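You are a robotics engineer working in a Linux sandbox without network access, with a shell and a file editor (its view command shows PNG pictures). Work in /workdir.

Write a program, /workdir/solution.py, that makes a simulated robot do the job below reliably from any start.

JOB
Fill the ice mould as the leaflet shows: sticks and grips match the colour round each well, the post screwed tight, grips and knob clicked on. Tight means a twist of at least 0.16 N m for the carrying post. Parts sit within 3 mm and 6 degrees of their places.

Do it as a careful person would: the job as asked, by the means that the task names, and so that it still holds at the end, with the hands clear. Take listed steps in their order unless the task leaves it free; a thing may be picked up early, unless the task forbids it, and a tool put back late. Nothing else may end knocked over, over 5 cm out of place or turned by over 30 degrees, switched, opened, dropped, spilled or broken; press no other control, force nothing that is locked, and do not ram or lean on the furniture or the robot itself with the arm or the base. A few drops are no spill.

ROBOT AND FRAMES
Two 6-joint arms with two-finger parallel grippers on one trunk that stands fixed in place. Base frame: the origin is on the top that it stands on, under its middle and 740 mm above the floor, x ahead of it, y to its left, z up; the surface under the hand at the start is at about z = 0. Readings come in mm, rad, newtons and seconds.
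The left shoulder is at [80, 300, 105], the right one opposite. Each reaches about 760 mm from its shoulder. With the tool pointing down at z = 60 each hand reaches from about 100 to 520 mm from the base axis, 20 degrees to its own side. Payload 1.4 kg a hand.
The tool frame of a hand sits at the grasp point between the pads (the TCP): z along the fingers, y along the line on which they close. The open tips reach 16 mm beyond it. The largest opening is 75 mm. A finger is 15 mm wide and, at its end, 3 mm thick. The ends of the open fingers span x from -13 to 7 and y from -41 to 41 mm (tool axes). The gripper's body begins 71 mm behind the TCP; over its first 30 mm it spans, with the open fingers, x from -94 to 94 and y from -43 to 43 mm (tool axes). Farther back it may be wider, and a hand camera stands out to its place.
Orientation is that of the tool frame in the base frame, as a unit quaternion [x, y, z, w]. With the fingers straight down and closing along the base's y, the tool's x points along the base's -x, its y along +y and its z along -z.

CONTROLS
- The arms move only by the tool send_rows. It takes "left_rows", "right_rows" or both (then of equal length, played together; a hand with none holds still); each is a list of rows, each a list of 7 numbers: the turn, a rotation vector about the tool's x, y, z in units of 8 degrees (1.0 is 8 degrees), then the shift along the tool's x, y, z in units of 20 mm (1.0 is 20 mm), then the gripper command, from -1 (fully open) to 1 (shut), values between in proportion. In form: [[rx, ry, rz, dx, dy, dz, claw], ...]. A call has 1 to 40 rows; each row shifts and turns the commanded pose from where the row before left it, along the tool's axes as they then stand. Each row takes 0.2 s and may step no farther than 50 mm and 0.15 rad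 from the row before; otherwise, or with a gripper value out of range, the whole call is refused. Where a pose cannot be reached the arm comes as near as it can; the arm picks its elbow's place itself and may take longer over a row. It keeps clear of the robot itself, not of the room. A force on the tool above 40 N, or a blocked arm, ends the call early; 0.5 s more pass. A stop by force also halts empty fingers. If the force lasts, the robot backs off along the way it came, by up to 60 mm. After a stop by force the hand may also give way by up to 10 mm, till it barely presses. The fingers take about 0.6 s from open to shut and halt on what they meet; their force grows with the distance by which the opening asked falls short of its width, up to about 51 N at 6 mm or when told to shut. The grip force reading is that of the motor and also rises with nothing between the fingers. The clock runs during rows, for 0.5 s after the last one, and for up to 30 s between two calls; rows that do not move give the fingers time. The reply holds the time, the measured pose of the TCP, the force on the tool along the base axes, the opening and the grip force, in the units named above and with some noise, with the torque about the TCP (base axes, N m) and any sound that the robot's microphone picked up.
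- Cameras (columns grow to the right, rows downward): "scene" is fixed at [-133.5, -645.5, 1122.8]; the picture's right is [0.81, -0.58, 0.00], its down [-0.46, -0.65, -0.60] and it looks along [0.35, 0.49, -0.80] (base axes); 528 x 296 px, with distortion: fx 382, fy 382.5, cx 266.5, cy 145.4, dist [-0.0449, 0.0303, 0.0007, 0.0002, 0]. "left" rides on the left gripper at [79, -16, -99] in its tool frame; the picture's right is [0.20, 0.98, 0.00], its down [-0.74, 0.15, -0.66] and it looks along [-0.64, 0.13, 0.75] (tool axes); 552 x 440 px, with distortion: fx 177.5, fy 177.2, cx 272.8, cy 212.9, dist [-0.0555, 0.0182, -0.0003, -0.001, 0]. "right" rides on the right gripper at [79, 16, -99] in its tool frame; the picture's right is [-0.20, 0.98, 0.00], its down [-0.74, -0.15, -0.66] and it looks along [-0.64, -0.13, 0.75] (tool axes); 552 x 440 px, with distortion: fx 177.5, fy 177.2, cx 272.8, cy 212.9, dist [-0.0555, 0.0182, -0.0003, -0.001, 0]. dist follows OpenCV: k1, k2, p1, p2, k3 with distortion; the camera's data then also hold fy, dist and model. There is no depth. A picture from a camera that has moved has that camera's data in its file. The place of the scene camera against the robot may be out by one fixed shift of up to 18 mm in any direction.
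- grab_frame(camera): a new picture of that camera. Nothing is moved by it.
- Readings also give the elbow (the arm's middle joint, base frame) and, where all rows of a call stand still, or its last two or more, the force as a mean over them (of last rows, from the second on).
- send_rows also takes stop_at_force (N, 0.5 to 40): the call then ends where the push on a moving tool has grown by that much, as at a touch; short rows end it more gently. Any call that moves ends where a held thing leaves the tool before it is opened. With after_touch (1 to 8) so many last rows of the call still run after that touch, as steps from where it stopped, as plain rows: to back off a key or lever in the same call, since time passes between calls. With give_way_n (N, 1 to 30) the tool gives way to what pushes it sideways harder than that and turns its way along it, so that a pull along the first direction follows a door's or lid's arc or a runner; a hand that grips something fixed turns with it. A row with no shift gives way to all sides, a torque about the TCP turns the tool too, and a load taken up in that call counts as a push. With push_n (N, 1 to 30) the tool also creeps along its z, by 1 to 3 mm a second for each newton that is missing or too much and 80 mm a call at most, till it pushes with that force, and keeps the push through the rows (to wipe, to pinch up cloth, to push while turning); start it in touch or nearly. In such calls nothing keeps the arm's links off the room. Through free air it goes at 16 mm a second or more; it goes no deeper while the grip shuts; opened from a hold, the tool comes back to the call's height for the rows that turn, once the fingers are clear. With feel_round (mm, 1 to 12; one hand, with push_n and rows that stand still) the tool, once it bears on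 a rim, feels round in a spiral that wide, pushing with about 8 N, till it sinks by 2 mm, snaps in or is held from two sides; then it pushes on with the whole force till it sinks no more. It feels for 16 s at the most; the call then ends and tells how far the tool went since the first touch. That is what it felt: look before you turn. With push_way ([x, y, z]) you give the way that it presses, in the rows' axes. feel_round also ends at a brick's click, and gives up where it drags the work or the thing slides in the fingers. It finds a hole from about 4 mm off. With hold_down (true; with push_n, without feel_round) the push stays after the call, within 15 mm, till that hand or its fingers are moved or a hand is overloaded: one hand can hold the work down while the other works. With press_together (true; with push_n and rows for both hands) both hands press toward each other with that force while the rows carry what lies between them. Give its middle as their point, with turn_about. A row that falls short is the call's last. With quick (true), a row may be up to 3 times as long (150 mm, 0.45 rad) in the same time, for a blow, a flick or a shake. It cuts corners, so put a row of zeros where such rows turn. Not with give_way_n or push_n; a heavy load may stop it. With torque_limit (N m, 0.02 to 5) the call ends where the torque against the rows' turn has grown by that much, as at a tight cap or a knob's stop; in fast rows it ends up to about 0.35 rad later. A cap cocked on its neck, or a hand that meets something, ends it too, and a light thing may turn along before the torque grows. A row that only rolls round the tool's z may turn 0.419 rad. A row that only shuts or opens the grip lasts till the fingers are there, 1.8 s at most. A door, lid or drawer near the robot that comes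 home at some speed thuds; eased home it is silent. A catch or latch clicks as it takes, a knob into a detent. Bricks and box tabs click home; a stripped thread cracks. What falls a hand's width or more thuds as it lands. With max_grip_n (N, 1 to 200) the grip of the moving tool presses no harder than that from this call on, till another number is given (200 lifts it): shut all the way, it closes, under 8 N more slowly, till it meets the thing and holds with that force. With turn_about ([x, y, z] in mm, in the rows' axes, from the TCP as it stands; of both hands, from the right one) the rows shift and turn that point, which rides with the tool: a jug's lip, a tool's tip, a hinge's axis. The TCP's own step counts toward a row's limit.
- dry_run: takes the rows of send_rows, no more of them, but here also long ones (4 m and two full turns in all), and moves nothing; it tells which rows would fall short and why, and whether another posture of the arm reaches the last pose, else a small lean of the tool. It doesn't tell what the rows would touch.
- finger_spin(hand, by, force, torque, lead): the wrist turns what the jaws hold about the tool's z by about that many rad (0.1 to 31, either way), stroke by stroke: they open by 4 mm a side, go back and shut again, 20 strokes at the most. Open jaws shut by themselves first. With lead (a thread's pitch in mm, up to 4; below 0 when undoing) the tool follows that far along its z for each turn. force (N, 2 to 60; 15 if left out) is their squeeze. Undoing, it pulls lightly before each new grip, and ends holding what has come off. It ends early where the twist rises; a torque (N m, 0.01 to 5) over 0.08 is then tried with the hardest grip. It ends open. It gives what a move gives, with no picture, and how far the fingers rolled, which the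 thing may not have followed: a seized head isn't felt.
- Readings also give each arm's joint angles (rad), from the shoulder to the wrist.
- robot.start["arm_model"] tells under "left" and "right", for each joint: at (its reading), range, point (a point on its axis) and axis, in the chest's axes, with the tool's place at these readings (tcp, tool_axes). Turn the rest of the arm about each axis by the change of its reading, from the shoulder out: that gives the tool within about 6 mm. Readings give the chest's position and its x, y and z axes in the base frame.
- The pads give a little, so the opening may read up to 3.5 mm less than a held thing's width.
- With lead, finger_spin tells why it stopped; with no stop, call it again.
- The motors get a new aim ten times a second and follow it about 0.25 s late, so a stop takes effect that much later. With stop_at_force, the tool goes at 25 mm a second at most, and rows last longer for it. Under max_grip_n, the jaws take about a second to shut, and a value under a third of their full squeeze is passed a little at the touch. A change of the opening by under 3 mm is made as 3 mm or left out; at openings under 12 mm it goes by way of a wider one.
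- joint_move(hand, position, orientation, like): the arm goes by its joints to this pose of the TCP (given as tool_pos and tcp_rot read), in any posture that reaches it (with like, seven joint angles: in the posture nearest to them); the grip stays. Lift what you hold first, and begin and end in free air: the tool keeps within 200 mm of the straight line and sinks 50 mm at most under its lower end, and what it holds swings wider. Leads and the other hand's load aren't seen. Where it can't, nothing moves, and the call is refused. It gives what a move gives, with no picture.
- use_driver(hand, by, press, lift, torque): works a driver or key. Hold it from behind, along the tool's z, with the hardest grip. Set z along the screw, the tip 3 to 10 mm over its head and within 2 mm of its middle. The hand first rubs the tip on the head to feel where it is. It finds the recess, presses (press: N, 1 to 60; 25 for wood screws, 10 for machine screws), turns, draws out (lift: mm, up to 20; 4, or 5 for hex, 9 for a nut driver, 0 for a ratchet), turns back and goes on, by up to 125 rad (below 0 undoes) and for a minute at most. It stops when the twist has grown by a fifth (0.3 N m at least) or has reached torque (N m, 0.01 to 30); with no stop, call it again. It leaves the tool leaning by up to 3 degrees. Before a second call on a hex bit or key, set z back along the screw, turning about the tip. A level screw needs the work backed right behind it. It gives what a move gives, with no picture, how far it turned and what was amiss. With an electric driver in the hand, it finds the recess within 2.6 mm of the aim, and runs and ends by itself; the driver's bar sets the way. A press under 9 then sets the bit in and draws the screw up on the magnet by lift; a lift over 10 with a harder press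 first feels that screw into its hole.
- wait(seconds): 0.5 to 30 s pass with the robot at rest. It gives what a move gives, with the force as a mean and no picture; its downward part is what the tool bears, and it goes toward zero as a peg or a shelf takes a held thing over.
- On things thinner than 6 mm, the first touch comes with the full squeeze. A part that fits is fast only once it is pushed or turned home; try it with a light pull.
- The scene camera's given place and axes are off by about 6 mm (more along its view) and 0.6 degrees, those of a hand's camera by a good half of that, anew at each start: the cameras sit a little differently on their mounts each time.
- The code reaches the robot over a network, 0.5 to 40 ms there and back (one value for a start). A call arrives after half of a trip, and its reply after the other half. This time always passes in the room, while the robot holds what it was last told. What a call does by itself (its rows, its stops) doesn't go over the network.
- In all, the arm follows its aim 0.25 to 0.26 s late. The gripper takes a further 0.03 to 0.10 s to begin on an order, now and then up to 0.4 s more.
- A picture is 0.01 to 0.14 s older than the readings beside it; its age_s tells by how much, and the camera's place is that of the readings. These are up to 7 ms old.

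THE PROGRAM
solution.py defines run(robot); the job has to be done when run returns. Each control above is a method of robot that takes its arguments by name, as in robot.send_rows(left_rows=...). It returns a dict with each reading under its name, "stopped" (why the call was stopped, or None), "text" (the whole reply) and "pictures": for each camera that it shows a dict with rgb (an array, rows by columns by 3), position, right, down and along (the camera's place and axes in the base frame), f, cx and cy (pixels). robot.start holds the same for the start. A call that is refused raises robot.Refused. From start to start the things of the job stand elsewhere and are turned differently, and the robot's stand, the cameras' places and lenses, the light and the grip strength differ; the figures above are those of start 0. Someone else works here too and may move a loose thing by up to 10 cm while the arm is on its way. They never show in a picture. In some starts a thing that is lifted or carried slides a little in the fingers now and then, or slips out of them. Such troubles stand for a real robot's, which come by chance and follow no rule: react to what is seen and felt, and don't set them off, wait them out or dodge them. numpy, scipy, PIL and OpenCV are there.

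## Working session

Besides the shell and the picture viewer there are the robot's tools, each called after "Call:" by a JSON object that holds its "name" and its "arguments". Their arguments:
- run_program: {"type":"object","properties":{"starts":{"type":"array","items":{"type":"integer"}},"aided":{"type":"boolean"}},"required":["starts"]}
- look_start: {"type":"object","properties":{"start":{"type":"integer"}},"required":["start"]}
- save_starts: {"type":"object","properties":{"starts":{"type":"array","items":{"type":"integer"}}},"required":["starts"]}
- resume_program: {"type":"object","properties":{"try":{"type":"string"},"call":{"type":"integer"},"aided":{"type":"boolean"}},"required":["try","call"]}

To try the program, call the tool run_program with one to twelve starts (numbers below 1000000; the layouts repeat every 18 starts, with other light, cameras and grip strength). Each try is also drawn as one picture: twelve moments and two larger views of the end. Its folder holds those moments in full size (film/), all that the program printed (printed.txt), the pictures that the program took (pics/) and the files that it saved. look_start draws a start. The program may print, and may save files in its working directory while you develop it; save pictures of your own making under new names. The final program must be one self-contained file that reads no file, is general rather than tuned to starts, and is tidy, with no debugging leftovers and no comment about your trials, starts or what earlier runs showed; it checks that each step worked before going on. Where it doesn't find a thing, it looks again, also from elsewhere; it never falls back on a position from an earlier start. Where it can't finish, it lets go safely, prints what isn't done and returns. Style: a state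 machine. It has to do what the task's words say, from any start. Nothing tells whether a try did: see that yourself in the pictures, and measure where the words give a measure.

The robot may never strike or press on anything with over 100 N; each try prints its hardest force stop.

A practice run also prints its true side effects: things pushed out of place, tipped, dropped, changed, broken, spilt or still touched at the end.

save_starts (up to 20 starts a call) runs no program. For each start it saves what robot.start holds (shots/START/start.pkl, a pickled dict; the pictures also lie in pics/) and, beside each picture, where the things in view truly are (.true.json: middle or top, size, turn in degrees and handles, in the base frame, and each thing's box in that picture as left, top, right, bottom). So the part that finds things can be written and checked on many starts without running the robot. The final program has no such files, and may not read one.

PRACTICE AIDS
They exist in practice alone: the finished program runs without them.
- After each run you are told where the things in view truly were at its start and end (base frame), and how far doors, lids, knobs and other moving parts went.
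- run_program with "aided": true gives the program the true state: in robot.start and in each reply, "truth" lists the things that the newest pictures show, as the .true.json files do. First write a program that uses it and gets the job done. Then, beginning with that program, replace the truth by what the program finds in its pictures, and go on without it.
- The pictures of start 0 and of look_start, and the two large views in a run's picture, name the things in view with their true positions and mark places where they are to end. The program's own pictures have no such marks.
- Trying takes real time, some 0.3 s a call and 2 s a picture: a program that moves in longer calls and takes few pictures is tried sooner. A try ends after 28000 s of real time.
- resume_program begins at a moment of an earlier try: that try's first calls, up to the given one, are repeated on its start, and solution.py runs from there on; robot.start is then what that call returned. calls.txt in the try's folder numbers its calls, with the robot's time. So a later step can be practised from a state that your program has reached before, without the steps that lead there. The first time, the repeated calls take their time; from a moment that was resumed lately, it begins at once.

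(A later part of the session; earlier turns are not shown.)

Call:
{"name": "run_program", "arguments": {"starts": [20,22,24,25,26,27,28,30,32,33,34,35], "aided": true}}

```text
start 20: the program ran to its end; ended at 541 s after 336 calls; force stops 0; side effects: none; picture: runs/020_start20/film.png
truly, at the start (base frame, mm): freezer block middle [255.0, -143.0, 22.0], turned -86.0 degrees; mould tube middle [162.0, 185.0, 29.0], turned -90.0 degrees; cucumber stick middle [297.0, 35.0, 34.0], turned -90.0 degrees; mould tube middle [162.0, 110.0, 29.0], turned -90.0 degrees; carrot stick middle [297.0, 185.0, 34.0], turned -90.0 degrees; mould tube middle [162.0, 35.0, 29.0], turned -90.0 degrees; beetroot stick middle [357.0, 110.0, 34.0], turned -90.0 degrees; mould tube middle [222.0, 185.0, 29.0], turned -90.0 degrees; cucumber stick middle [357.0, 185.0, 34.0], turned -90.0 degrees; mould tube middle [222.0, 110.0, 29.0], turned -90.0 degrees; carrot stick middle [357.0, 35.0, 34.0], turned -90.0 degrees; mould tube middle [222.0, 35.0, 29.0], turned -90.0 degrees; beetroot stick middle [297.0, 110.0, 34.0], turned -90.0 degrees; carrying post middle [345.0, -384.0, 61.0], turned -92.0 degrees; carrying knob middle [342.0, -479.0, 20.0], turned -92.0 degrees; green grip middle [224.0, -430.0, 29.0], turned -92.0 degrees
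truly, at the end (base frame, mm): freezer block middle [255.0, -143.0, 22.0], turned -86.0 degrees; mould tube middle [261.0, 181.0, 21.0], turned -157.0 degrees; cucumber stick middle [297.0, 35.0, 34.0], turned -90.0 degrees; mould tube middle [162.0, 110.0, 29.0], turned -90.0 degrees; carrot stick middle [297.0, 185.0, 34.0], turned -90.0 degrees; mould tube middle [260.0, -207.0, 35.0], turned -86.0 degrees; beetroot stick middle [357.0, 110.0, 34.0], turned -90.0 degrees; mould tube middle [222.0, 185.0, 29.0], turned -90.0 degrees; cucumber stick middle [357.0, 185.0, 34.0], turned -90.0 degrees; mould tube middle [222.0, 110.0, 29.0], turned -90.0 degrees; carrot stick middle [357.0, 35.0, 34.0], turned -90.0 degrees; mould tube middle [313.0, -171.0, 35.0], turned 165.0 degrees; beetroot stick middle [297.0, 110.0, 34.0], turned -90.0 degrees; carrying post middle [255.0, -143.0, 85.0], turned -28.0 degrees; carrying knob middle [342.0, -479.0, 20.0], turned -92.0 degrees; green grip middle [224.0, -430.0, 29.0], turned -92.0 degrees
PICK: the fingers missed the tube
SURVEY: not found: tube
SURVEY: not found: tube
SURVEY: not found: tube
SURVEY: not found: tube
SURVEY: not found: tube
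SURVEY: not found: tube
real 1087 s, cpu 61 s, 336 calls, sim 541 s

start 22: the program ran to its end; ended at 746 s after 573 calls; force stops 0; side effects: none; picture: runs/020_start22/film.png
truly, at the start (base frame, mm): freezer block middle [371.0, -97.0, 22.0], turned -92.0 degrees; mould tube middle [266.0, 254.0, 29.0], turned -95.0 degrees; cucumber stick middle [389.0, 94.0, 34.0], turned -95.0 degrees; mould tube middle [261.0, 179.0, 29.0], turned -95.0 degrees; carrot stick middle [401.0, 243.0, 34.0], turned -95.0 degrees; mould tube middle [255.0, 104.0, 29.0], turned -95.0 degrees; beetroot stick middle [455.0, 164.0, 34.0], turned -95.0 degrees; mould tube middle [326.0, 249.0, 29.0], turned -95.0 degrees; cucumber stick middle [461.0, 239.0, 34.0], turned -95.0 degrees; mould tube middle [320.0, 174.0, 29.0], turned -95.0 degrees; carrot stick middle [449.0, 89.0, 34.0], turned -95.0 degrees; mould tube middle [314.0, 100.0, 29.0], turned -95.0 degrees; beetroot stick middle [395.0, 169.0, 34.0], turned -95.0 degrees; carrying post middle [439.0, -337.0, 61.0], turned -92.0 degrees; carrying knob middle [435.0, -432.0, 20.0], turned -92.0 degrees; green grip middle [317.0, -382.0, 29.0], turned -92.0 degrees
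truly, at the end (base frame, mm): freezer block middle [371.0, -97.0, 22.0], turned -92.0 degrees; mould tube middle [370.0, -160.0, 35.0], turned -112.0 degrees; cucumber stick middle [370.0, -160.0, 44.0], turned -80.0 degrees; mould tube middle [427.0, -67.0, 35.0], turned 174.0 degrees; carrot stick middle [426.0, -131.0, 44.0], turned -180.0 degrees; mould tube middle [426.0, -131.0, 35.0], turned -168.0 degrees; beetroot stick middle [315.0, -127.0, 44.0], turned -135.0 degrees; mould tube middle [315.0, -127.0, 35.0], turned -91.0 degrees; cucumber stick middle [371.0, -31.0, 44.0], turned -134.0 degrees; mould tube middle [373.0, -33.0, 35.0], turned -155.0 degrees; carrot stick middle [317.0, -63.0, 44.0], turned -119.0 degrees; mould tube middle [317.0, -62.0, 35.0], turned -88.0 degrees; beetroot stick middle [427.0, -68.0, 44.0], turned -124.0 degrees; carrying post middle [371.0, -97.0, 85.0], turned -46.0 degrees; carrying knob middle [371.0, -97.0, 144.0], turned -38.0 degrees; green grip middle [370.0, -160.0, 76.0], turned -47.0 degrees
The mould is filled.
real 1690 s, cpu 41 s, 573 calls, sim 746 s

start 24: the program ran to its end; ended at 756 s after 579 calls; force stops 0; side effects: none; picture: runs/020_start24/film.png
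truly, at the start (base frame, mm): freezer block middle [352.0, 12.0, 22.0], turned -87.0 degrees; mould tube middle [262.0, 335.0, 29.0], turned -90.0 degrees; cucumber stick middle [397.0, 185.0, 34.0], turned -90.0 degrees; mould tube middle [262.0, 260.0, 29.0], turned -90.0 degrees; carrot stick middle [397.0, 335.0, 34.0], turned -90.0 degrees; mould tube middle [262.0, 185.0, 29.0], turned -90.0 degrees; beetroot stick middle [457.0, 260.0, 34.0], turned -90.0 degrees; mould tube middle [322.0, 335.0, 29.0], turned -90.0 degrees; cucumber stick middle [457.0, 335.0, 34.0], turned -90.0 degrees; mould tube middle [322.0, 260.0, 29.0], turned -90.0 degrees; carrot stick middle [457.0, 185.0, 34.0], turned -90.0 degrees; mould tube middle [322.0, 185.0, 29.0], turned -90.0 degrees; beetroot stick middle [397.0, 260.0, 34.0], turned -90.0 degrees; carrying post middle [419.0, -197.0, 61.0], turned -83.0 degrees; carrying knob middle [431.0, -291.0, 20.0], turned -83.0 degrees; green grip middle [306.0, -262.0, 29.0], turned -83.0 degrees
truly, at the end (base frame, mm): freezer block middle [352.0, 12.0, 22.0], turned -87.0 degrees; mould tube middle [409.0, -17.0, 35.0], turned -150.0 degrees; cucumber stick middle [358.0, -51.0, 44.0], turned -132.0 degrees; mould tube middle [356.0, -52.0, 35.0], turned -140.0 degrees; mould tube middle [406.0, 47.0, 35.0], turned -51.0 degrees; beetroot stick middle [296.0, -21.0, 44.0], turned -135.0 degrees; mould tube middle [299.0, -22.0, 35.0], turned -68.0 degrees; cucumber stick middle [349.0, 76.0, 44.0], turned -134.0 degrees; mould tube middle [348.0, 76.0, 35.0], turned -164.0 degrees; carrot stick middle [295.0, 41.0, 44.0], turned -122.0 degrees; mould tube middle [295.0, 41.0, 35.0], turned -88.0 degrees; beetroot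 stick middle [407.0, 45.0, 44.0], turned -133.0 degrees; carrying post middle [352.0, 12.0, 85.0], turned -42.0 degrees; carrying knob middle [352.0, 12.0, 144.0], turned -37.0 degrees; green grip middle [356.0, -52.0, 76.0], turned -51.0 degrees; orange grip middle [409.0, -17.0, 76.0], turned -12.0 degrees
The mould is filled.
real 1708 s, cpu 41 s, 579 calls, sim 756 s

start 25: the program ran to its end; ended at 912 s after 738 calls; force stops 0; side effects: none; picture: runs/020_start25/film.png
truly, at the start (base frame, mm): freezer block middle [356.0, -84.0, 22.0], turned -86.0 degrees; mould tube middle [264.0, 246.0, 29.0], turned -93.0 degrees; cucumber stick middle [391.0, 90.0, 34.0], turned -93.0 degrees; mould tube middle [260.0, 171.0, 29.0], turned -93.0 degrees; carrot stick middle [398.0, 239.0, 34.0], turned -93.0 degrees; mould tube middle [256.0, 96.0, 29.0], turned -93.0 degrees; beetroot stick middle [455.0, 162.0, 34.0], turned -93.0 degrees; mould tube middle [323.0, 243.0, 29.0], turned -93.0 degrees; cucumber stick middle [458.0, 237.0, 34.0], turned -93.0 degrees; mould tube middle [320.0, 168.0, 29.0], turned -93.0 degrees; carrot stick middle [451.0, 87.0, 34.0], turned -93.0 degrees; mould tube middle [316.0, 93.0, 29.0], turned -93.0 degrees; beetroot stick middle [395.0, 165.0, 34.0], turned -93.0 degrees; carrying post middle [443.0, -292.0, 61.0], turned -93.0 degrees; carrying knob middle [438.0, -387.0, 20.0], turned -93.0 degrees; green grip middle [320.0, -336.0, 29.0], turned -93.0 degrees
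truly, at the end (base frame, mm): freezer block middle [356.0, -84.0, 22.0], turned -86.0 degrees; mould tube middle [247.0, 83.0, 23.0], turned -15.0 degrees; cucumber stick middle [359.0, -148.0, 44.0], turned -68.0 degrees; mould tube middle [360.0, -147.0, 35.0], turned -65.0 degrees; carrot stick middle [414.0, -112.0, 44.0], turned -174.0 degrees; mould tube middle [414.0, -112.0, 35.0], turned 169.0 degrees; beetroot stick middle [249.0, 93.0, 21.0], turned -24.0 degrees; mould tube middle [408.0, -48.0, 35.0], turned 169.0 degrees; cucumber stick middle [351.0, -22.0, 44.0], turned -60.0 degrees; mould tube middle [351.0, -20.0, 35.0], turned -137.0 degrees; carrot stick middle [299.0, -58.0, 44.0], turned -143.0 degrees; mould tube middle [298.0, -56.0, 35.0], turned -81.0 degrees; carrying post middle [356.0, -84.0, 85.0], turned -47.0 degrees; carrying knob middle [438.0, -387.0, 20.0], turned -93.0 degrees; green grip middle [360.0, -147.0, 76.0], turned -58.0 degrees; orange grip middle [414.0, -112.0, 76.0], turned -35.0 degrees
LOWER: the tube doesn't go on
LOWER: the purple grip doesn't go on
PICK: the purple grip isn't where it was
SURVEY: not found: purple grip
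SURVEY: not found: purple grip
SURVEY: the left arm has no place to look from
SURVEY: not found: purple grip
real 2105 s, cpu 64 s, 738 calls, sim 912 s

start 26: the program ran to its end; ended at 877 s after 663 calls; force stops 0; side effects: none; picture: runs/020_start26/film.png
truly, at the start (base frame, mm): freezer block middle [393.0, -128.0, 22.0], turned -89.0 degrees; mould tube middle [262.0, 185.0, 29.0], turned -90.0 degrees; cucumber stick middle [397.0, 35.0, 34.0], turned -90.0 degrees; mould tube middle [262.0, 110.0, 29.0], turned -90.0 degrees; carrot stick middle [397.0, 185.0, 34.0], turned -90.0 degrees; mould tube middle [262.0, 35.0, 29.0], turned -90.0 degrees; beetroot stick middle [457.0, 110.0, 34.0], turned -90.0 degrees; mould tube middle [322.0, 185.0, 29.0], turned -90.0 degrees; cucumber stick middle [457.0, 185.0, 34.0], turned -90.0 degrees; mould tube middle [322.0, 110.0, 29.0], turned -90.0 degrees; carrot stick middle [457.0, 35.0, 34.0], turned -90.0 degrees; mould tube middle [322.0, 35.0, 29.0], turned -90.0 degrees; beetroot stick middle [397.0, 110.0, 34.0], turned -90.0 degrees; carrying post middle [442.0, -358.0, 61.0], turned -86.0 degrees; carrying knob middle [448.0, -453.0, 20.0], turned -86.0 degrees; green grip middle [325.0, -416.0, 29.0], turned -86.0 degrees
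truly, at the end (base frame, mm): freezer block middle [393.0, -128.0, 22.0], turned -89.0 degrees; mould tube middle [448.0, -94.0, 35.0], turned -164.0 degrees; cucumber stick middle [393.0, -66.0, 44.0], turned -100.0 degrees; mould tube middle [339.0, -161.0, 35.0], turned -54.0 degrees; carrot stick middle [336.0, -97.0, 44.0], turned -128.0 degrees; mould tube middle [450.0, -158.0, 35.0], turned -161.0 degrees; beetroot stick middle [339.0, -161.0, 44.0], turned -124.0 degrees; mould tube middle [392.0, -64.0, 35.0], turned -141.0 degrees; cucumber stick middle [395.0, -193.0, 44.0], turned -97.0 degrees; mould tube middle [337.0, -97.0, 35.0], turned -97.0 degrees; mould tube middle [395.0, -192.0, 35.0], turned -55.0 degrees; beetroot stick middle [448.0, -95.0, 44.0], turned -107.0 degrees; carrying post middle [393.0, -128.0, 85.0], turned -44.0 degrees; carrying knob middle [393.0, -128.0, 144.0], turned -37.0 degrees; green grip middle [395.0, -192.0, 76.0], turned -44.0 degrees; orange grip middle [337.0, -97.0, 76.0], turned -7.0 degrees
ALIGN: the purple stick can't be brought over its place
The mould is filled.
real 2026 s, cpu 56 s, 663 calls, sim 877 s

start 27: the program ran to its end; ended at 909 s after 782 calls; force stops 0; side effects: none; picture: runs/020_start27/film.png
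truly, at the start (base frame, mm): freezer block middle [305.0, -55.0, 22.0], turned -90.0 degrees; mould tube middle [209.0, 288.0, 29.0], turned -94.0 degrees; cucumber stick middle [334.0, 130.0, 34.0], turned -94.0 degrees; mould tube middle [204.0, 213.0, 29.0], turned -94.0 degrees; carrot stick middle [344.0, 279.0, 34.0], turned -94.0 degrees; mould tube middle [200.0, 138.0, 29.0], turned -94.0 degrees; beetroot stick middle [399.0, 201.0, 34.0], turned -94.0 degrees; mould tube middle [269.0, 284.0, 29.0], turned -94.0 degrees; cucumber stick middle [404.0, 276.0, 34.0], turned -94.0 degrees; mould tube middle [264.0, 209.0, 29.0], turned -94.0 degrees; carrot stick middle [394.0, 126.0, 34.0], turned -94.0 degrees; beetroot stick middle [339.0, 205.0, 34.0], turned -94.0 degrees; carrying post middle [402.0, -268.0, 61.0], turned -88.0 degrees; carrying knob middle [404.0, -363.0, 20.0], turned -88.0 degrees; green grip middle [283.0, -321.0, 29.0], turned -88.0 degrees; orange grip middle [225.0, -398.0, 29.0], turned -88.0 degrees
truly, at the end (base frame, mm): freezer block middle [305.0, -55.0, 22.0], turned -90.0 degrees; mould tube middle [360.0, -87.0, 35.0], turned -169.0 degrees; cucumber stick middle [304.0, -121.0, 44.0], turned -127.0 degrees; mould tube middle [305.0, -119.0, 35.0], turned -146.0 degrees; carrot stick middle [360.0, -87.0, 44.0], turned -142.0 degrees; mould tube middle [249.0, -86.0, 35.0], turned -48.0 degrees; beetroot stick middle [248.0, -86.0, 44.0], turned -140.0 degrees; mould tube middle [360.0, -23.0, 35.0], turned -82.0 degrees; cucumber stick middle [305.0, 8.0, 44.0], turned -138.0 degrees; mould tube middle [305.0, 9.0, 35.0], turned -155.0 degrees; carrot stick middle [250.0, -23.0, 44.0], turned -120.0 degrees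; mould tube middle [249.0, -22.0, 35.0], turned -82.0 degrees; beetroot stick middle [361.0, -23.0, 44.0], turned -126.0 degrees; carrying post middle [305.0, -55.0, 85.0], turned -39.0 degrees; carrying knob middle [305.0, -55.0, 144.0], turned -34.0 degrees; green grip middle [305.0, 9.0, 76.0], turned -4.0 degrees
LOWER: the green grip doesn't go on
LOWER: the green grip doesn't go on
The mould is filled.
real 2204 s, cpu 59 s, 782 calls, sim 909 s

start 28: the program ran to its end; ended at 355 s after 292 calls; force stops 0; side effects: none; picture: runs/020_start28/film.png
truly, at the start (base frame, mm): freezer block middle [301.0, 11.0, 22.0], turned -97.0 degrees; mould tube middle [212.0, 335.0, 29.0], turned -90.0 degrees; cucumber stick middle [347.0, 185.0, 34.0], turned -90.0 degrees; mould tube middle [212.0, 260.0, 29.0], turned -90.0 degrees; carrot stick middle [347.0, 335.0, 34.0], turned -90.0 degrees; mould tube middle [212.0, 185.0, 29.0], turned -90.0 degrees; beetroot stick middle [407.0, 260.0, 34.0], turned -90.0 degrees; mould tube middle [272.0, 335.0, 29.0], turned -90.0 degrees; cucumber stick middle [407.0, 335.0, 34.0], turned -90.0 degrees; mould tube middle [272.0, 260.0, 29.0], turned -90.0 degrees; carrot stick middle [407.0, 185.0, 34.0], turned -90.0 degrees; mould tube middle [272.0, 185.0, 29.0], turned -90.0 degrees; beetroot stick middle [347.0, 260.0, 34.0], turned -90.0 degrees; carrying post middle [389.0, -223.0, 61.0], turned -83.0 degrees; carrying knob middle [400.0, -318.0, 20.0], turned -83.0 degrees; green grip middle [276.0, -287.0, 29.0], turned -83.0 degrees
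truly, at the end (base frame, mm): freezer block middle [301.0, 11.0, 22.0], turned -97.0 degrees; mould tube middle [212.0, 335.0, 29.0], turned -90.0 degrees; cucumber stick middle [347.0, 185.0, 34.0], turned -90.0 degrees; mould tube middle [212.0, 260.0, 29.0], turned -90.0 degrees; carrot stick middle [347.0, 335.0, 34.0], turned -90.0 degrees; mould tube middle [212.0, 185.0, 29.0], turned -90.0 degrees; beetroot stick middle [407.0, 260.0, 34.0], turned -90.0 degrees; mould tube middle [272.0, 335.0, 29.0], turned -90.0 degrees; cucumber stick middle [407.0, 335.0, 34.0], turned -90.0 degrees; mould tube middle [272.0, 260.0, 29.0], turned -90.0 degrees; carrot stick middle [407.0, 185.0, 34.0], turned -90.0 degrees; mould tube middle [272.0, 185.0, 29.0], turned -90.0 degrees; beetroot stick middle [347.0, 260.0, 34.0], turned -90.0 degrees; carrying post middle [336.0, -45.0, 41.0], turned -133.0 degrees; carrying knob middle [400.0, -318.0, 20.0], turned -83.0 degrees; green grip middle [276.0, -287.0, 29.0], turned -83.0 degrees
LOWER: the post doesn't go on
LOWER: the post doesn't go on
LOWER: the post doesn't go on
SCREW: the fingers missed the post
SCREW: the fingers missed the post
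SCREW: the fingers missed the post
SCREW: the fingers missed the post
real 869 s, cpu 21 s, 292 calls, sim 355 s

start 30: the program ran to its end; ended at 480 s after 462 calls; force stops 0; side effects: im post is still touched; picture: runs/020_start30/film.png
truly, at the start (base frame, mm): freezer block middle [293.0, 8.0, 22.0], turned -86.0 degrees; mould tube middle [214.0, 358.0, 29.0], turned -93.0 degrees; cucumber stick middle [342.0, 201.0, 34.0], turned -93.0 degrees; mould tube middle [211.0, 283.0, 29.0], turned -93.0 degrees; carrot stick middle [349.0, 351.0, 34.0], turned -93.0 degrees; beetroot stick middle [405.0, 273.0, 34.0], turned -93.0 degrees; mould tube middle [274.0, 355.0, 29.0], turned -93.0 degrees; cucumber stick middle [409.0, 348.0, 34.0], turned -93.0 degrees; mould tube middle [271.0, 280.0, 29.0], turned -93.0 degrees; carrot stick middle [402.0, 199.0, 34.0], turned -93.0 degrees; beetroot stick middle [346.0, 276.0, 34.0], turned -93.0 degrees; carrying post middle [403.0, -225.0, 61.0], turned -90.0 degrees; carrying knob middle [403.0, -320.0, 20.0], turned -90.0 degrees; green grip middle [283.0, -275.0, 29.0], turned -90.0 degrees; orange grip middle [223.0, -350.0, 29.0], turned -90.0 degrees; purple grip middle [223.0, -200.0, 29.0], turned -90.0 degrees
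truly, at the end (base frame, mm): freezer block middle [292.0, 8.0, 22.0], turned -85.0 degrees; mould tube middle [214.0, 358.0, 29.0], turned -93.0 degrees; cucumber stick middle [342.0, 201.0, 34.0], turned -93.0 degrees; mould tube middle [211.0, 283.0, 29.0], turned -93.0 degrees; carrot stick middle [349.0, 351.0, 34.0], turned -93.0 degrees; mould tube middle [207.0, 208.0, 29.0], turned -93.0 degrees; beetroot stick middle [405.0, 273.0, 34.0], turned -93.0 degrees; mould tube middle [274.0, 355.0, 29.0], turned -93.0 degrees; cucumber stick middle [409.0, 348.0, 34.0], turned -93.0 degrees; mould tube middle [271.0, 280.0, 29.0], turned -93.0 degrees; carrot stick middle [402.0, 199.0, 34.0], turned -93.0 degrees; mould tube middle [267.0, 205.0, 29.0], turned -93.0 degrees; beetroot stick middle [346.0, 276.0, 34.0], turned -93.0 degrees; carrying post middle [289.0, 3.0, 115.0], turned -93.0 degrees; carrying knob middle [403.0, -320.0, 20.0], turned -90.0 degrees; green grip middle [283.0, -275.0, 29.0], turned -90.0 degrees
LOWER: the post doesn't go on
LOWER: the post doesn't go on
LOWER: the post doesn't go on
LOWER: the post doesn't go on
LOWER: the post doesn't go on
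LOWER: the post doesn't go on
LOWER: the post doesn't go on
real 1300 s, cpu 36 s, 462 calls, sim 480 s

start 32: the program ran to its end; ended at 739 s after 557 calls; force stops 0; side effects: none; picture: runs/020_start32/film.png
truly, at the start (base frame, mm): freezer block middle [369.0, -148.0, 22.0], turned -91.0 degrees; mould tube middle [262.0, 185.0, 29.0], turned -90.0 degrees; cucumber stick middle [397.0, 35.0, 34.0], turned -90.0 degrees; mould tube middle [262.0, 110.0, 29.0], turned -90.0 degrees; carrot stick middle [397.0, 185.0, 34.0], turned -90.0 degrees; mould tube middle [262.0, 35.0, 29.0], turned -90.0 degrees; beetroot stick middle [457.0, 110.0, 34.0], turned -90.0 degrees; mould tube middle [322.0, 185.0, 29.0], turned -90.0 degrees; cucumber stick middle [457.0, 185.0, 34.0], turned -90.0 degrees; mould tube middle [322.0, 110.0, 29.0], turned -90.0 degrees; carrot stick middle [457.0, 35.0, 34.0], turned -90.0 degrees; mould tube middle [322.0, 35.0, 29.0], turned -90.0 degrees; beetroot stick middle [397.0, 110.0, 34.0], turned -90.0 degrees; carrying post middle [429.0, -398.0, 61.0], turned -97.0 degrees; carrying knob middle [417.0, -492.0, 20.0], turned -97.0 degrees; green grip middle [303.0, -433.0, 29.0], turned -97.0 degrees
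truly, at the end (base frame, mm): freezer block middle [369.0, -148.0, 22.0], turned -91.0 degrees; mould tube middle [425.0, -117.0, 35.0], turned -145.0 degrees; cucumber stick middle [369.0, -211.0, 44.0], turned -118.0 degrees; mould tube middle [313.0, -179.0, 35.0], turned -68.0 degrees; carrot stick middle [315.0, -114.0, 44.0], turned -130.0 degrees; mould tube middle [424.0, -182.0, 35.0], turned -158.0 degrees; beetroot stick middle [313.0, -180.0, 44.0], turned -123.0 degrees; mould tube middle [370.0, -85.0, 35.0], turned -152.0 degrees; cucumber stick middle [371.0, -85.0, 44.0], turned -126.0 degrees; mould tube middle [314.0, -115.0, 35.0], turned -96.0 degrees; carrot stick middle [423.0, -180.0, 44.0], turned -125.0 degrees; mould tube middle [367.0, -212.0, 35.0], turned -59.0 degrees; beetroot stick middle [424.0, -116.0, 44.0], turned -107.0 degrees; carrying post middle [369.0, -148.0, 85.0], turned -57.0 degrees; carrying knob middle [369.0, -148.0, 144.0], turned -44.0 degrees; green grip middle [367.0, -212.0, 76.0], turned -54.0 degrees
The mould is filled.
real 1714 s, cpu 41 s, 557 calls, sim 739 s

start 33: the program ran to its end; ended at 805 s after 637 calls; force stops 0; side effects: none; picture: runs/020_start33/film.png
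truly, at the start (base frame, mm): freezer block middle [313.0, 45.0, 22.0], turned -83.0 degrees; mould tube middle [212.0, 385.0, 29.0], turned -90.0 degrees; cucumber stick middle [347.0, 235.0, 34.0], turned -90.0 degrees; mould tube middle [212.0, 310.0, 29.0], turned -90.0 degrees; carrot stick middle [347.0, 385.0, 34.0], turned -90.0 degrees; mould tube middle [212.0, 235.0, 29.0], turned -90.0 degrees; beetroot stick middle [407.0, 310.0, 34.0], turned -90.0 degrees; mould tube middle [272.0, 385.0, 29.0], turned -90.0 degrees; cucumber stick middle [407.0, 385.0, 34.0], turned -90.0 degrees; mould tube middle [272.0, 310.0, 29.0], turned -90.0 degrees; carrot stick middle [407.0, 235.0, 34.0], turned -90.0 degrees; mould tube middle [272.0, 235.0, 29.0], turned -90.0 degrees; beetroot stick middle [347.0, 310.0, 34.0], turned -90.0 degrees; carrying post middle [389.0, -186.0, 61.0], turned -87.0 degrees; carrying knob middle [394.0, -281.0, 20.0], turned -87.0 degrees; green grip middle [272.0, -243.0, 29.0], turned -87.0 degrees
truly, at the end (base frame, mm): freezer block middle [313.0, 45.0, 22.0], turned -83.0 degrees; mould tube middle [363.0, 84.0, 35.0], turned 82.0 degrees; cucumber stick middle [321.0, -17.0, 44.0], turned -130.0 degrees; mould tube middle [372.0, 21.0, 35.0], turned -171.0 degrees; carrot stick middle [375.0, 21.0, 44.0], turned -153.0 degrees; mould tube middle [321.0, -18.0, 35.0], turned -152.0 degrees; beetroot stick middle [263.0, 7.0, 44.0], turned -146.0 degrees; mould tube middle [253.0, 70.0, 35.0], turned -154.0 degrees; cucumber stick middle [303.0, 108.0, 44.0], turned -143.0 degrees; mould tube middle [262.0, 7.0, 35.0], turned -76.0 degrees; carrot stick middle [253.0, 70.0, 44.0], turned -132.0 degrees; mould tube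 middle [304.0, 109.0, 35.0], turned -157.0 degrees; beetroot stick middle [363.0, 84.0, 44.0], turned -136.0 degrees; carrying post middle [313.0, 45.0, 85.0], turned -51.0 degrees; carrying knob middle [313.0, 45.0, 144.0], turned -34.0 degrees; green grip middle [321.0, -18.0, 76.0], turned -40.0 degrees
The mould is filled.
real 1847 s, cpu 48 s, 637 calls, sim 804 s

start 34: the program ran to its end; ended at 795 s after 601 calls; force stops 0; side effects: none; picture: runs/020_start34/film.png
truly, at the start (base frame, mm): freezer block middle [384.0, 1.0, 22.0], turned -102.0 degrees; mould tube middle [265.0, 357.0, 29.0], turned -94.0 degrees; cucumber stick middle [389.0, 199.0, 34.0], turned -94.0 degrees; mould tube middle [260.0, 283.0, 29.0], turned -94.0 degrees; carrot stick middle [399.0, 349.0, 34.0], turned -94.0 degrees; mould tube middle [255.0, 208.0, 29.0], turned -94.0 degrees; beetroot stick middle [454.0, 270.0, 34.0], turned -94.0 degrees; mould tube middle [324.0, 354.0, 29.0], turned -94.0 degrees; cucumber stick middle [459.0, 345.0, 34.0], turned -94.0 degrees; mould tube middle [320.0, 279.0, 29.0], turned -94.0 degrees; carrot stick middle [449.0, 195.0, 34.0], turned -94.0 degrees; mould tube middle [315.0, 204.0, 29.0], turned -94.0 degrees; beetroot stick middle [394.0, 274.0, 34.0], turned -94.0 degrees; carrying post middle [454.0, -214.0, 61.0], turned -89.0 degrees; carrying knob middle [455.0, -309.0, 20.0], turned -89.0 degrees; green grip middle [335.0, -265.0, 29.0], turned -89.0 degrees
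truly, at the end (base frame, mm): freezer block middle [384.0, 1.0, 22.0], turned -102.0 degrees; mould tube middle [372.0, -62.0, 35.0], turned -103.0 degrees; cucumber stick middle [372.0, -62.0, 44.0], turned -100.0 degrees; mould tube middle [432.0, -42.0, 35.0], turned -146.0 degrees; carrot stick middle [433.0, -41.0, 44.0], turned -143.0 degrees; mould tube middle [445.0, 21.0, 35.0], turned -81.0 degrees; beetroot stick middle [325.0, -18.0, 44.0], turned -134.0 degrees; mould tube middle [336.0, 43.0, 35.0], turned -146.0 degrees; cucumber stick middle [397.0, 62.0, 44.0], turned -134.0 degrees; mould tube middle [397.0, 63.0, 35.0], turned 172.0 degrees; carrot stick middle [335.0, 45.0, 44.0], turned -118.0 degrees; mould tube middle [324.0, -19.0, 35.0], turned -67.0 degrees; beetroot stick middle [445.0, 22.0, 44.0], turned -99.0 degrees; carrying post middle [384.0, 1.0, 85.0], turned -55.0 degrees; carrying knob middle [384.0, 1.0, 144.0], turned -46.0 degrees; green grip middle [372.0, -62.0, 76.0], turned -60.0 degrees
The mould is filled.
real 1951 s, cpu 44 s, 601 calls, sim 796 s

start 35: the program ran to its end; ended at 974 s after 787 calls; force stops 0; side effects: none; picture: runs/020_start35/film.png
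truly, at the start (base frame, mm): freezer block middle [344.0, 3.0, 22.0], turned -82.0 degrees; mould tube middle [273.0, 362.0, 29.0], turned -98.0 degrees; cucumber stick middle [385.0, 194.0, 34.0], turned -98.0 degrees; mould tube middle [262.0, 288.0, 29.0], turned -98.0 degrees; carrot stick middle [407.0, 342.0, 34.0], turned -98.0 degrees; mould tube middle [251.0, 213.0, 29.0], turned -98.0 degrees; beetroot stick middle [455.0, 259.0, 34.0], turned -98.0 degrees; mould tube middle [332.0, 353.0, 29.0], turned -98.0 degrees; cucumber stick middle [466.0, 333.0, 34.0], turned -98.0 degrees; mould tube middle [321.0, 279.0, 29.0], turned -98.0 degrees; carrot stick middle [444.0, 185.0, 34.0], turned -98.0 degrees; mould tube middle [311.0, 205.0, 29.0], turned -98.0 degrees; beetroot stick middle [396.0, 268.0, 34.0], turned -98.0 degrees; carrying post middle [408.0, -208.0, 61.0], turned -84.0 degrees; carrying knob middle [418.0, -302.0, 20.0], turned -84.0 degrees; green grip middle [294.0, -270.0, 29.0], turned -84.0 degrees
truly, at the end (base frame, mm): freezer block middle [344.0, 3.0, 22.0], turned -82.0 degrees; mould tube middle [395.0, 43.0, 35.0], turned -103.0 degrees; cucumber stick middle [354.0, -61.0, 44.0], turned -138.0 degrees; mould tube middle [404.0, -21.0, 35.0], turned -144.0 degrees; carrot stick middle [405.0, -20.0, 44.0], turned -154.0 degrees; mould tube middle [354.0, -60.0, 35.0], turned -138.0 degrees; beetroot stick middle [295.0, -35.0, 44.0], turned -155.0 degrees; mould tube middle [286.0, 28.0, 35.0], turned -121.0 degrees; cucumber stick middle [336.0, 66.0, 44.0], turned -142.0 degrees; mould tube middle [294.0, -35.0, 35.0], turned -75.0 degrees; carrot stick middle [286.0, 28.0, 44.0], turned -127.0 degrees; mould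 tube middle [335.0, 67.0, 35.0], turned -164.0 degrees; beetroot stick middle [396.0, 43.0, 44.0], turned -141.0 degrees; carrying post middle [344.0, 3.0, 85.0], turned -46.0 degrees; carrying knob middle [344.0, 3.0, 144.0], turned -36.0 degrees; green grip middle [354.0, -60.0, 76.0], turned -51.0 degrees
LOWER: the purple grip doesn't go on
LOWER: the purple grip doesn't go on
The mould is filled.
real 2439 s, cpu 59 s, 787 calls, sim 974 s
```

```bash
cd /workdir; for s in 28 30; do echo == $s; grep -n -A42 "PICK right post" runs/020_start$s/log.txt | cut -c1-190 | head -60; done
```

```text
== 28
57:#67 t=102 PICK right post at [ 380.3  -227.71    4.62] -> Site(kind='post', well=None) merit 19 lean 22
58-      fit[pick] post shown 1.00 agreed 0.86 moved [-0.44  0.07  1.03]
59-      fit[pick] post shown 1.00 agreed 0.71 moved [ 0.47 -0.19  0.74]
60-      #73 jaws (0,) gap 27.0 moved [-0.1   0.2  -0.59] F [-1.4  0.   4.3] T [0.06 0.19 0.04]
61-      #74 follow* err [ 1.78 -0.44  2.38] rot 9 F [ 0.7  1.7 -6.1] T [ 0.07 -0.09 -0.11] gap 27.0
62-      load moved along 0.7 across -0.7 y -0.9
63-      load [30.96 -0.75 89.09] [-0.37 -0.   -0.93]
64-#75 t=112 CARRY 
65-#77 t=116 ALIGN 
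66-      #78 sight dblock [-0.13  1.06  0.02] tilt [-0. -3.] offset [-0.9   1.83 36.21] true-seen [ 0.56  0.77 -1.23] tilt 0
67-      #80 sight dblock [ 0.4  -0.6   0.44] tilt [-2. -3.] offset [ 1.66  3.94 21.11] true-seen [ 1.07  0.77 -3.56] tilt 1
68-      #82 sight dblock [-0.34 -0.07  0.53] tilt [-1. -2.] offset [ 1.5  -0.14 21.68] true-seen [ 0.59  1.57 -3.22] tilt 1
69-      #84 sight dblock [ 0.2  -0.09  0.26] tilt [-1. -1.] offset [ 0.56  1.52 20.21] true-seen [ 0.11  1.4  -3.48] tilt 1
70-#84 t=120 LOWER 
71-      #85 follow* err [-1.87 -0.77 15.79] rot 32 F [2.6 4.7 7.7] T [-0.29  0.08 -0.03] gap 27.0
72-      #86 follow* err [ 1.4  -0.46 17.45] rot 40 F [-3.9 -7.8  2. ] T [-0.03  0.08  0.14] gap 27.0
73-      #87 sight dblock [-0.56  0.54 -0.96] tilt [ 2. -2.] offset [ 4.89 -1.08 16.87] true-seen [ 0.05  0.12 -1.9 ] tilt 2
74-      #88 follow* err [0.6  0.96 1.19] rot 10 F [-3.5 -7.5 -5.9] T [ 0.09 -0.07 -0.02] gap 27.0
75-#88 t=125 ALIGN 
76-      #89 sight dblock [0.08 0.13 0.13] tilt [ 1. -2.] offset [ 6.47 -0.06 28.15] true-seen [-1.01 -0.4  -3.28] tilt 3
77-      #91 sight dblock [ 0.61 -1.1   0.64] tilt [-2. -0.] offset [-0.12 -0.71 19.26] true-seen [ 1.87  0.68 -2.91] tilt 0
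78-#91 t=127 LOWER 
79-      #92 follow* err [-1.08 -0.99  5.31] rot 6 F [5.9 7.9 5.4] T [-0.63  0.29 -0.07] gap 27.0
80-      #93 follow* err [3.74 4.79 6.87] rot 59 F [4.8 9.4 3.7] T [-0.22  0.01 -0.54] gap 26.7
81-      #94 sight dblock [-0.88  0.44  0.13] tilt [ 0. -2.] offset [8.79 4.66 5.62] true-seen [-6.3  -7.69 -2.76] tilt 0
82-      #95 follow* err [ 1.58  2.49 -4.82] rot 4 F [-2.6 -3.2 -4.8] T [ 0.1  -0.09  0.  ] gap 26.7
83-#95 t=132 ALIGN 
84-      #96 sight dblock [0.25 0.74 0.62] tilt [-1. -3.] offset [10.38  5.59 22.63] true-seen [-5.38 -7.12 -3.28] tilt 1
85-      #98 sight dblock [ 0.23 -0.72  0.52] tilt [-0. -2.] offset [ 1.52  0.92 19.66] true-seen [-4.08 -5.36 -3.19] tilt 1
86-#98 t=134 LOWER 
87-      #99 follow* err [-1.76 -1.55 15.4 ] rot 29 F [2.3 4.4 6.4] T [-0.23  0.2  -0.13] gap 26.7
88-      #100 follow* err [ 1.65  0.21 16.74] rot 41 F [-3.  -8.1  1.4] T [-0.01  0.09  0.14] gap 26.7
89-      load moved along -3.9 across -0.3 y -0.9
90-      #101 sight dblock [-0.25  0.2  -0.94] tilt [ 1. -1.] offset [ 4.98 -0.75 12.48] true-seen [-8.89 -0.17  2.47] tilt 1
91-      #102 follow* err [ 0.33  0.47 -0.08] rot 4 F [-3.4 -5.5 -5.7] T [ 0.1  -0.08 -0.01] gap 26.7
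92-#102 t=139 ALIGN 
93-      #103 sight dblock [0.29 0.18 0.21] tilt [-0. -1.] offset [ 5.43 -0.45 26.78] true-seen [-8.17 -0.62  1.01] tilt 1
94-      #105 sight dblock [ 0.42 -0.63  0.61] tilt [-1. -1.] offset [ 0.06  1.83 20.85] true-seen [-6.31  1.39  0.54] tilt 1
95-#105 t=141 LOWER 
96-      #106 follow* err [-2.54 -3.73 11.72] rot 18 F [0.9 6.  7.1] T [-0.25  0.08 -0.02] gap 26.7
97-      #107 follow* err [-1.33 -0.1  13.33] rot 32 F [3.1 5.2 6.8] T [-0.24  0.1  -0.14] gap 26.7
98-      #108 sight dblock [-0.51 -0.04 -0.4 ] tilt [ 1. -1.] offset [ 1.8   1.78 12.51] true-seen [-6.01 -6.3   1.89] tilt 1
99-      #109 follow* err [ 0.04  0.04 -0.58] rot 7 F [-6.  -7.5 -6.4] T [ 0.12 -0.08  0.08] gap 26.7
== 30
57:#76 t=118 PICK right post at [ 397.53 -224.02    5.24] -> Site(kind='post', well=None) merit 19 lean 22
58-      fit[pick] post shown 1.00 agreed 0.82 moved [-0.98  0.09  1.13]
59-      fit[pick] post shown 1.00 agreed 0.70 moved [ 0.57 -0.24  1.03]
60-      #82 jaws (0,) gap 27.0 moved [ 0.26  0.11 -0.09] F [-1.9  0.3  3.5] T [0.01 0.14 0.  ]
61-      #83 follow* err [1.43 0.59 0.53] rot 5 F [-0.2  0.  -4.7] T [ 0.09 -0.13 -0.01] gap 27.0
62-      load [30.79  0.18 90.4 ] [-0.37 -0.   -0.93]
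63-#84 t=125 CARRY 
64-#86 t=129 ALIGN 
65-      #87 sight dblock [0.52 0.75 0.09] tilt [-2. -2.] offset [-1.98  1.47 34.95] true-seen [-0.78  0.87 -2.04] tilt 2
66-      #89 sight dblock [-0.1   0.34  1.13] tilt [-4. -5.] offset [-1.11 -0.18 20.15] true-seen [ 0.15  1.77 -2.28] tilt 1
67-#89 t=131 LOWER 
68-      #90 follow* err [-2.25 -1.59 13.93] rot 22 F [3.9 4.4 8.2] T [-0.16  0.22  0.13] gap 27.0
69-      #91 follow* err [ 1.78 -0.75 15.61] rot 35 F [-3.1 -7.7  0. ] T [0.02 0.07 0.14] gap 27.0
70-      #92 sight dblock [-0.39 -0.26 -0.53] tilt [0. 0.] offset [ 4.01  3.24 15.47] true-seen [-2.02 -0.14 -0.95] tilt 2
71-      #93 follow* err [ 0.84  1.65 -0.07] rot 6 F [-3.6 -5.8 -5.4] T [ 0.18 -0.09 -0.02] gap 27.0
72-#93 t=136 ALIGN 
73-      #94 sight dblock [-0.45 -0.32  0.05] tilt [1. 2.] offset [ 4.37  6.03 27.4 ] true-seen [-1.59 -0.55 -2.44] tilt 3
74-      #96 sight dblock [0.53 0.12 0.29] tilt [ 0. -1.] offset [-2.62 -0.61 19.86] true-seen [ 0.62  1.41 -2.15] tilt 1
75-      #98 sight dblock [ 0.05 -0.63 -0.04] tilt [-0.  1.] offset [-0.11  1.43 21.28] true-seen [ 0.48  0.65 -1.24] tilt 1
76-#98 t=139 LOWER 
77-      #99 follow* err [-0.27 -0.18  4.2 ] rot 7 F [5.8 9.4 5.1] T [-0.65  0.29 -0.01] gap 27.0
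78-      #100 follow* err [4.15 5.08 6.32] rot 77 F [ 3.2 10.1  4.3] T [-0.39 -0.06 -0.77] gap 26.7
79-      #101 sight dblock [-0.31 -0.14  0.3 ] tilt [ 1. -1.] offset [ 2.06 10.26  4.24] true-seen [-6.26 -8.39 -1.54] tilt 0
80-      #102 follow* err [ 0.88  1.54 -4.6 ] rot 12 F [-3.7 -2.8 -5.4] T [ 0.1  -0.07 -0.03] gap 26.7
81-#102 t=144 ALIGN 
82-      #103 sight dblock [-0.31 -0.29  0.53] tilt [0. 0.] offset [ 2.03 11.36 23.08] true-seen [-5.75 -8.37 -1.61] tilt 0
83-      #105 sight dblock [0.45 1.31 0.84] tilt [-2. -4.] offset [ 0.87  0.32 20.54] true-seen [-3.94 -5.8  -1.38] tilt 1
84-#105 t=146 LOWER 
85-      #106 follow* err [-1.81 -1.62 13.14] rot 19 F [ 0.7  3.5 10.7] T [-0.28  0.15  0.02] gap 26.7
86-      #107 follow* err [ 1.58 -1.14 15.33] rot 34 F [-5.  -7.7  1. ] T [0.05 0.05 0.12] gap 26.7
87-      #108 sight dblock [-0.28 -0.41 -0.61] tilt [ 0. -0.] offset [ 3.26  3.04 14.96] true-seen [-9.27 -1.21 -0.35] tilt 1
88-      #109 follow* err [0.18 0.66 0.23] rot 8 F [-3.7 -5.4 -5.5] T [ 0.1  -0.03 -0.04] gap 26.7
89-#109 t=151 ALIGN 
90-      #110 sight dblock [-0.51 -0.31  0.01] tilt [1. 1.] offset [ 3.53  4.73 27.65] true-seen [-9.24 -1.74 -1.65] tilt 1
91-      #112 sight dblock [1.1  0.07 0.58] tilt [-1. -1.] offset [-1.58  0.33 19.61] true-seen [-6.68  0.14 -1.19] tilt 1
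92-      #114 sight dblock [0.22 0.34 0.28] tilt [-1. -2.] offset [ 0.27  0.81 21.09] true-seen [-6.56  0.5  -1.37] tilt 1
93-#114 t=154 LOWER 
94-      #115 follow* err [-1.72 -3.29 14.12] rot 22 F [4.2 4.9 9.1] T [-0.17  0.21  0.1 ] gap 26.7
95-      #116 follow* err [-1.17 -0.34 16.09] rot 35 F [2.3 5.5 8.4] T [-0.24  0.09 -0.09] gap 26.7
96-      #117 sight dblock [-0.59 -0.27 -0.39] tilt [-0. -2.] offset [-0.3   2.87 14.97] true-seen [-4.97 -7.67 -0.58] tilt 1
97-      #118 follow* err [0.8  1.1  1.81] rot 9 F [-5.3 -5.9 -6.1] T [ 0.07 -0.08  0.02] gap 26.7
98-#118 t=159 ALIGN 
99-      #119 sight dblock [-0.33 -0.59  0.07] tilt [-1.  0.] offset [ 0.16  5.36 29.4 ] true-seen [-5.51 -8.73 -1.47] tilt 1
```

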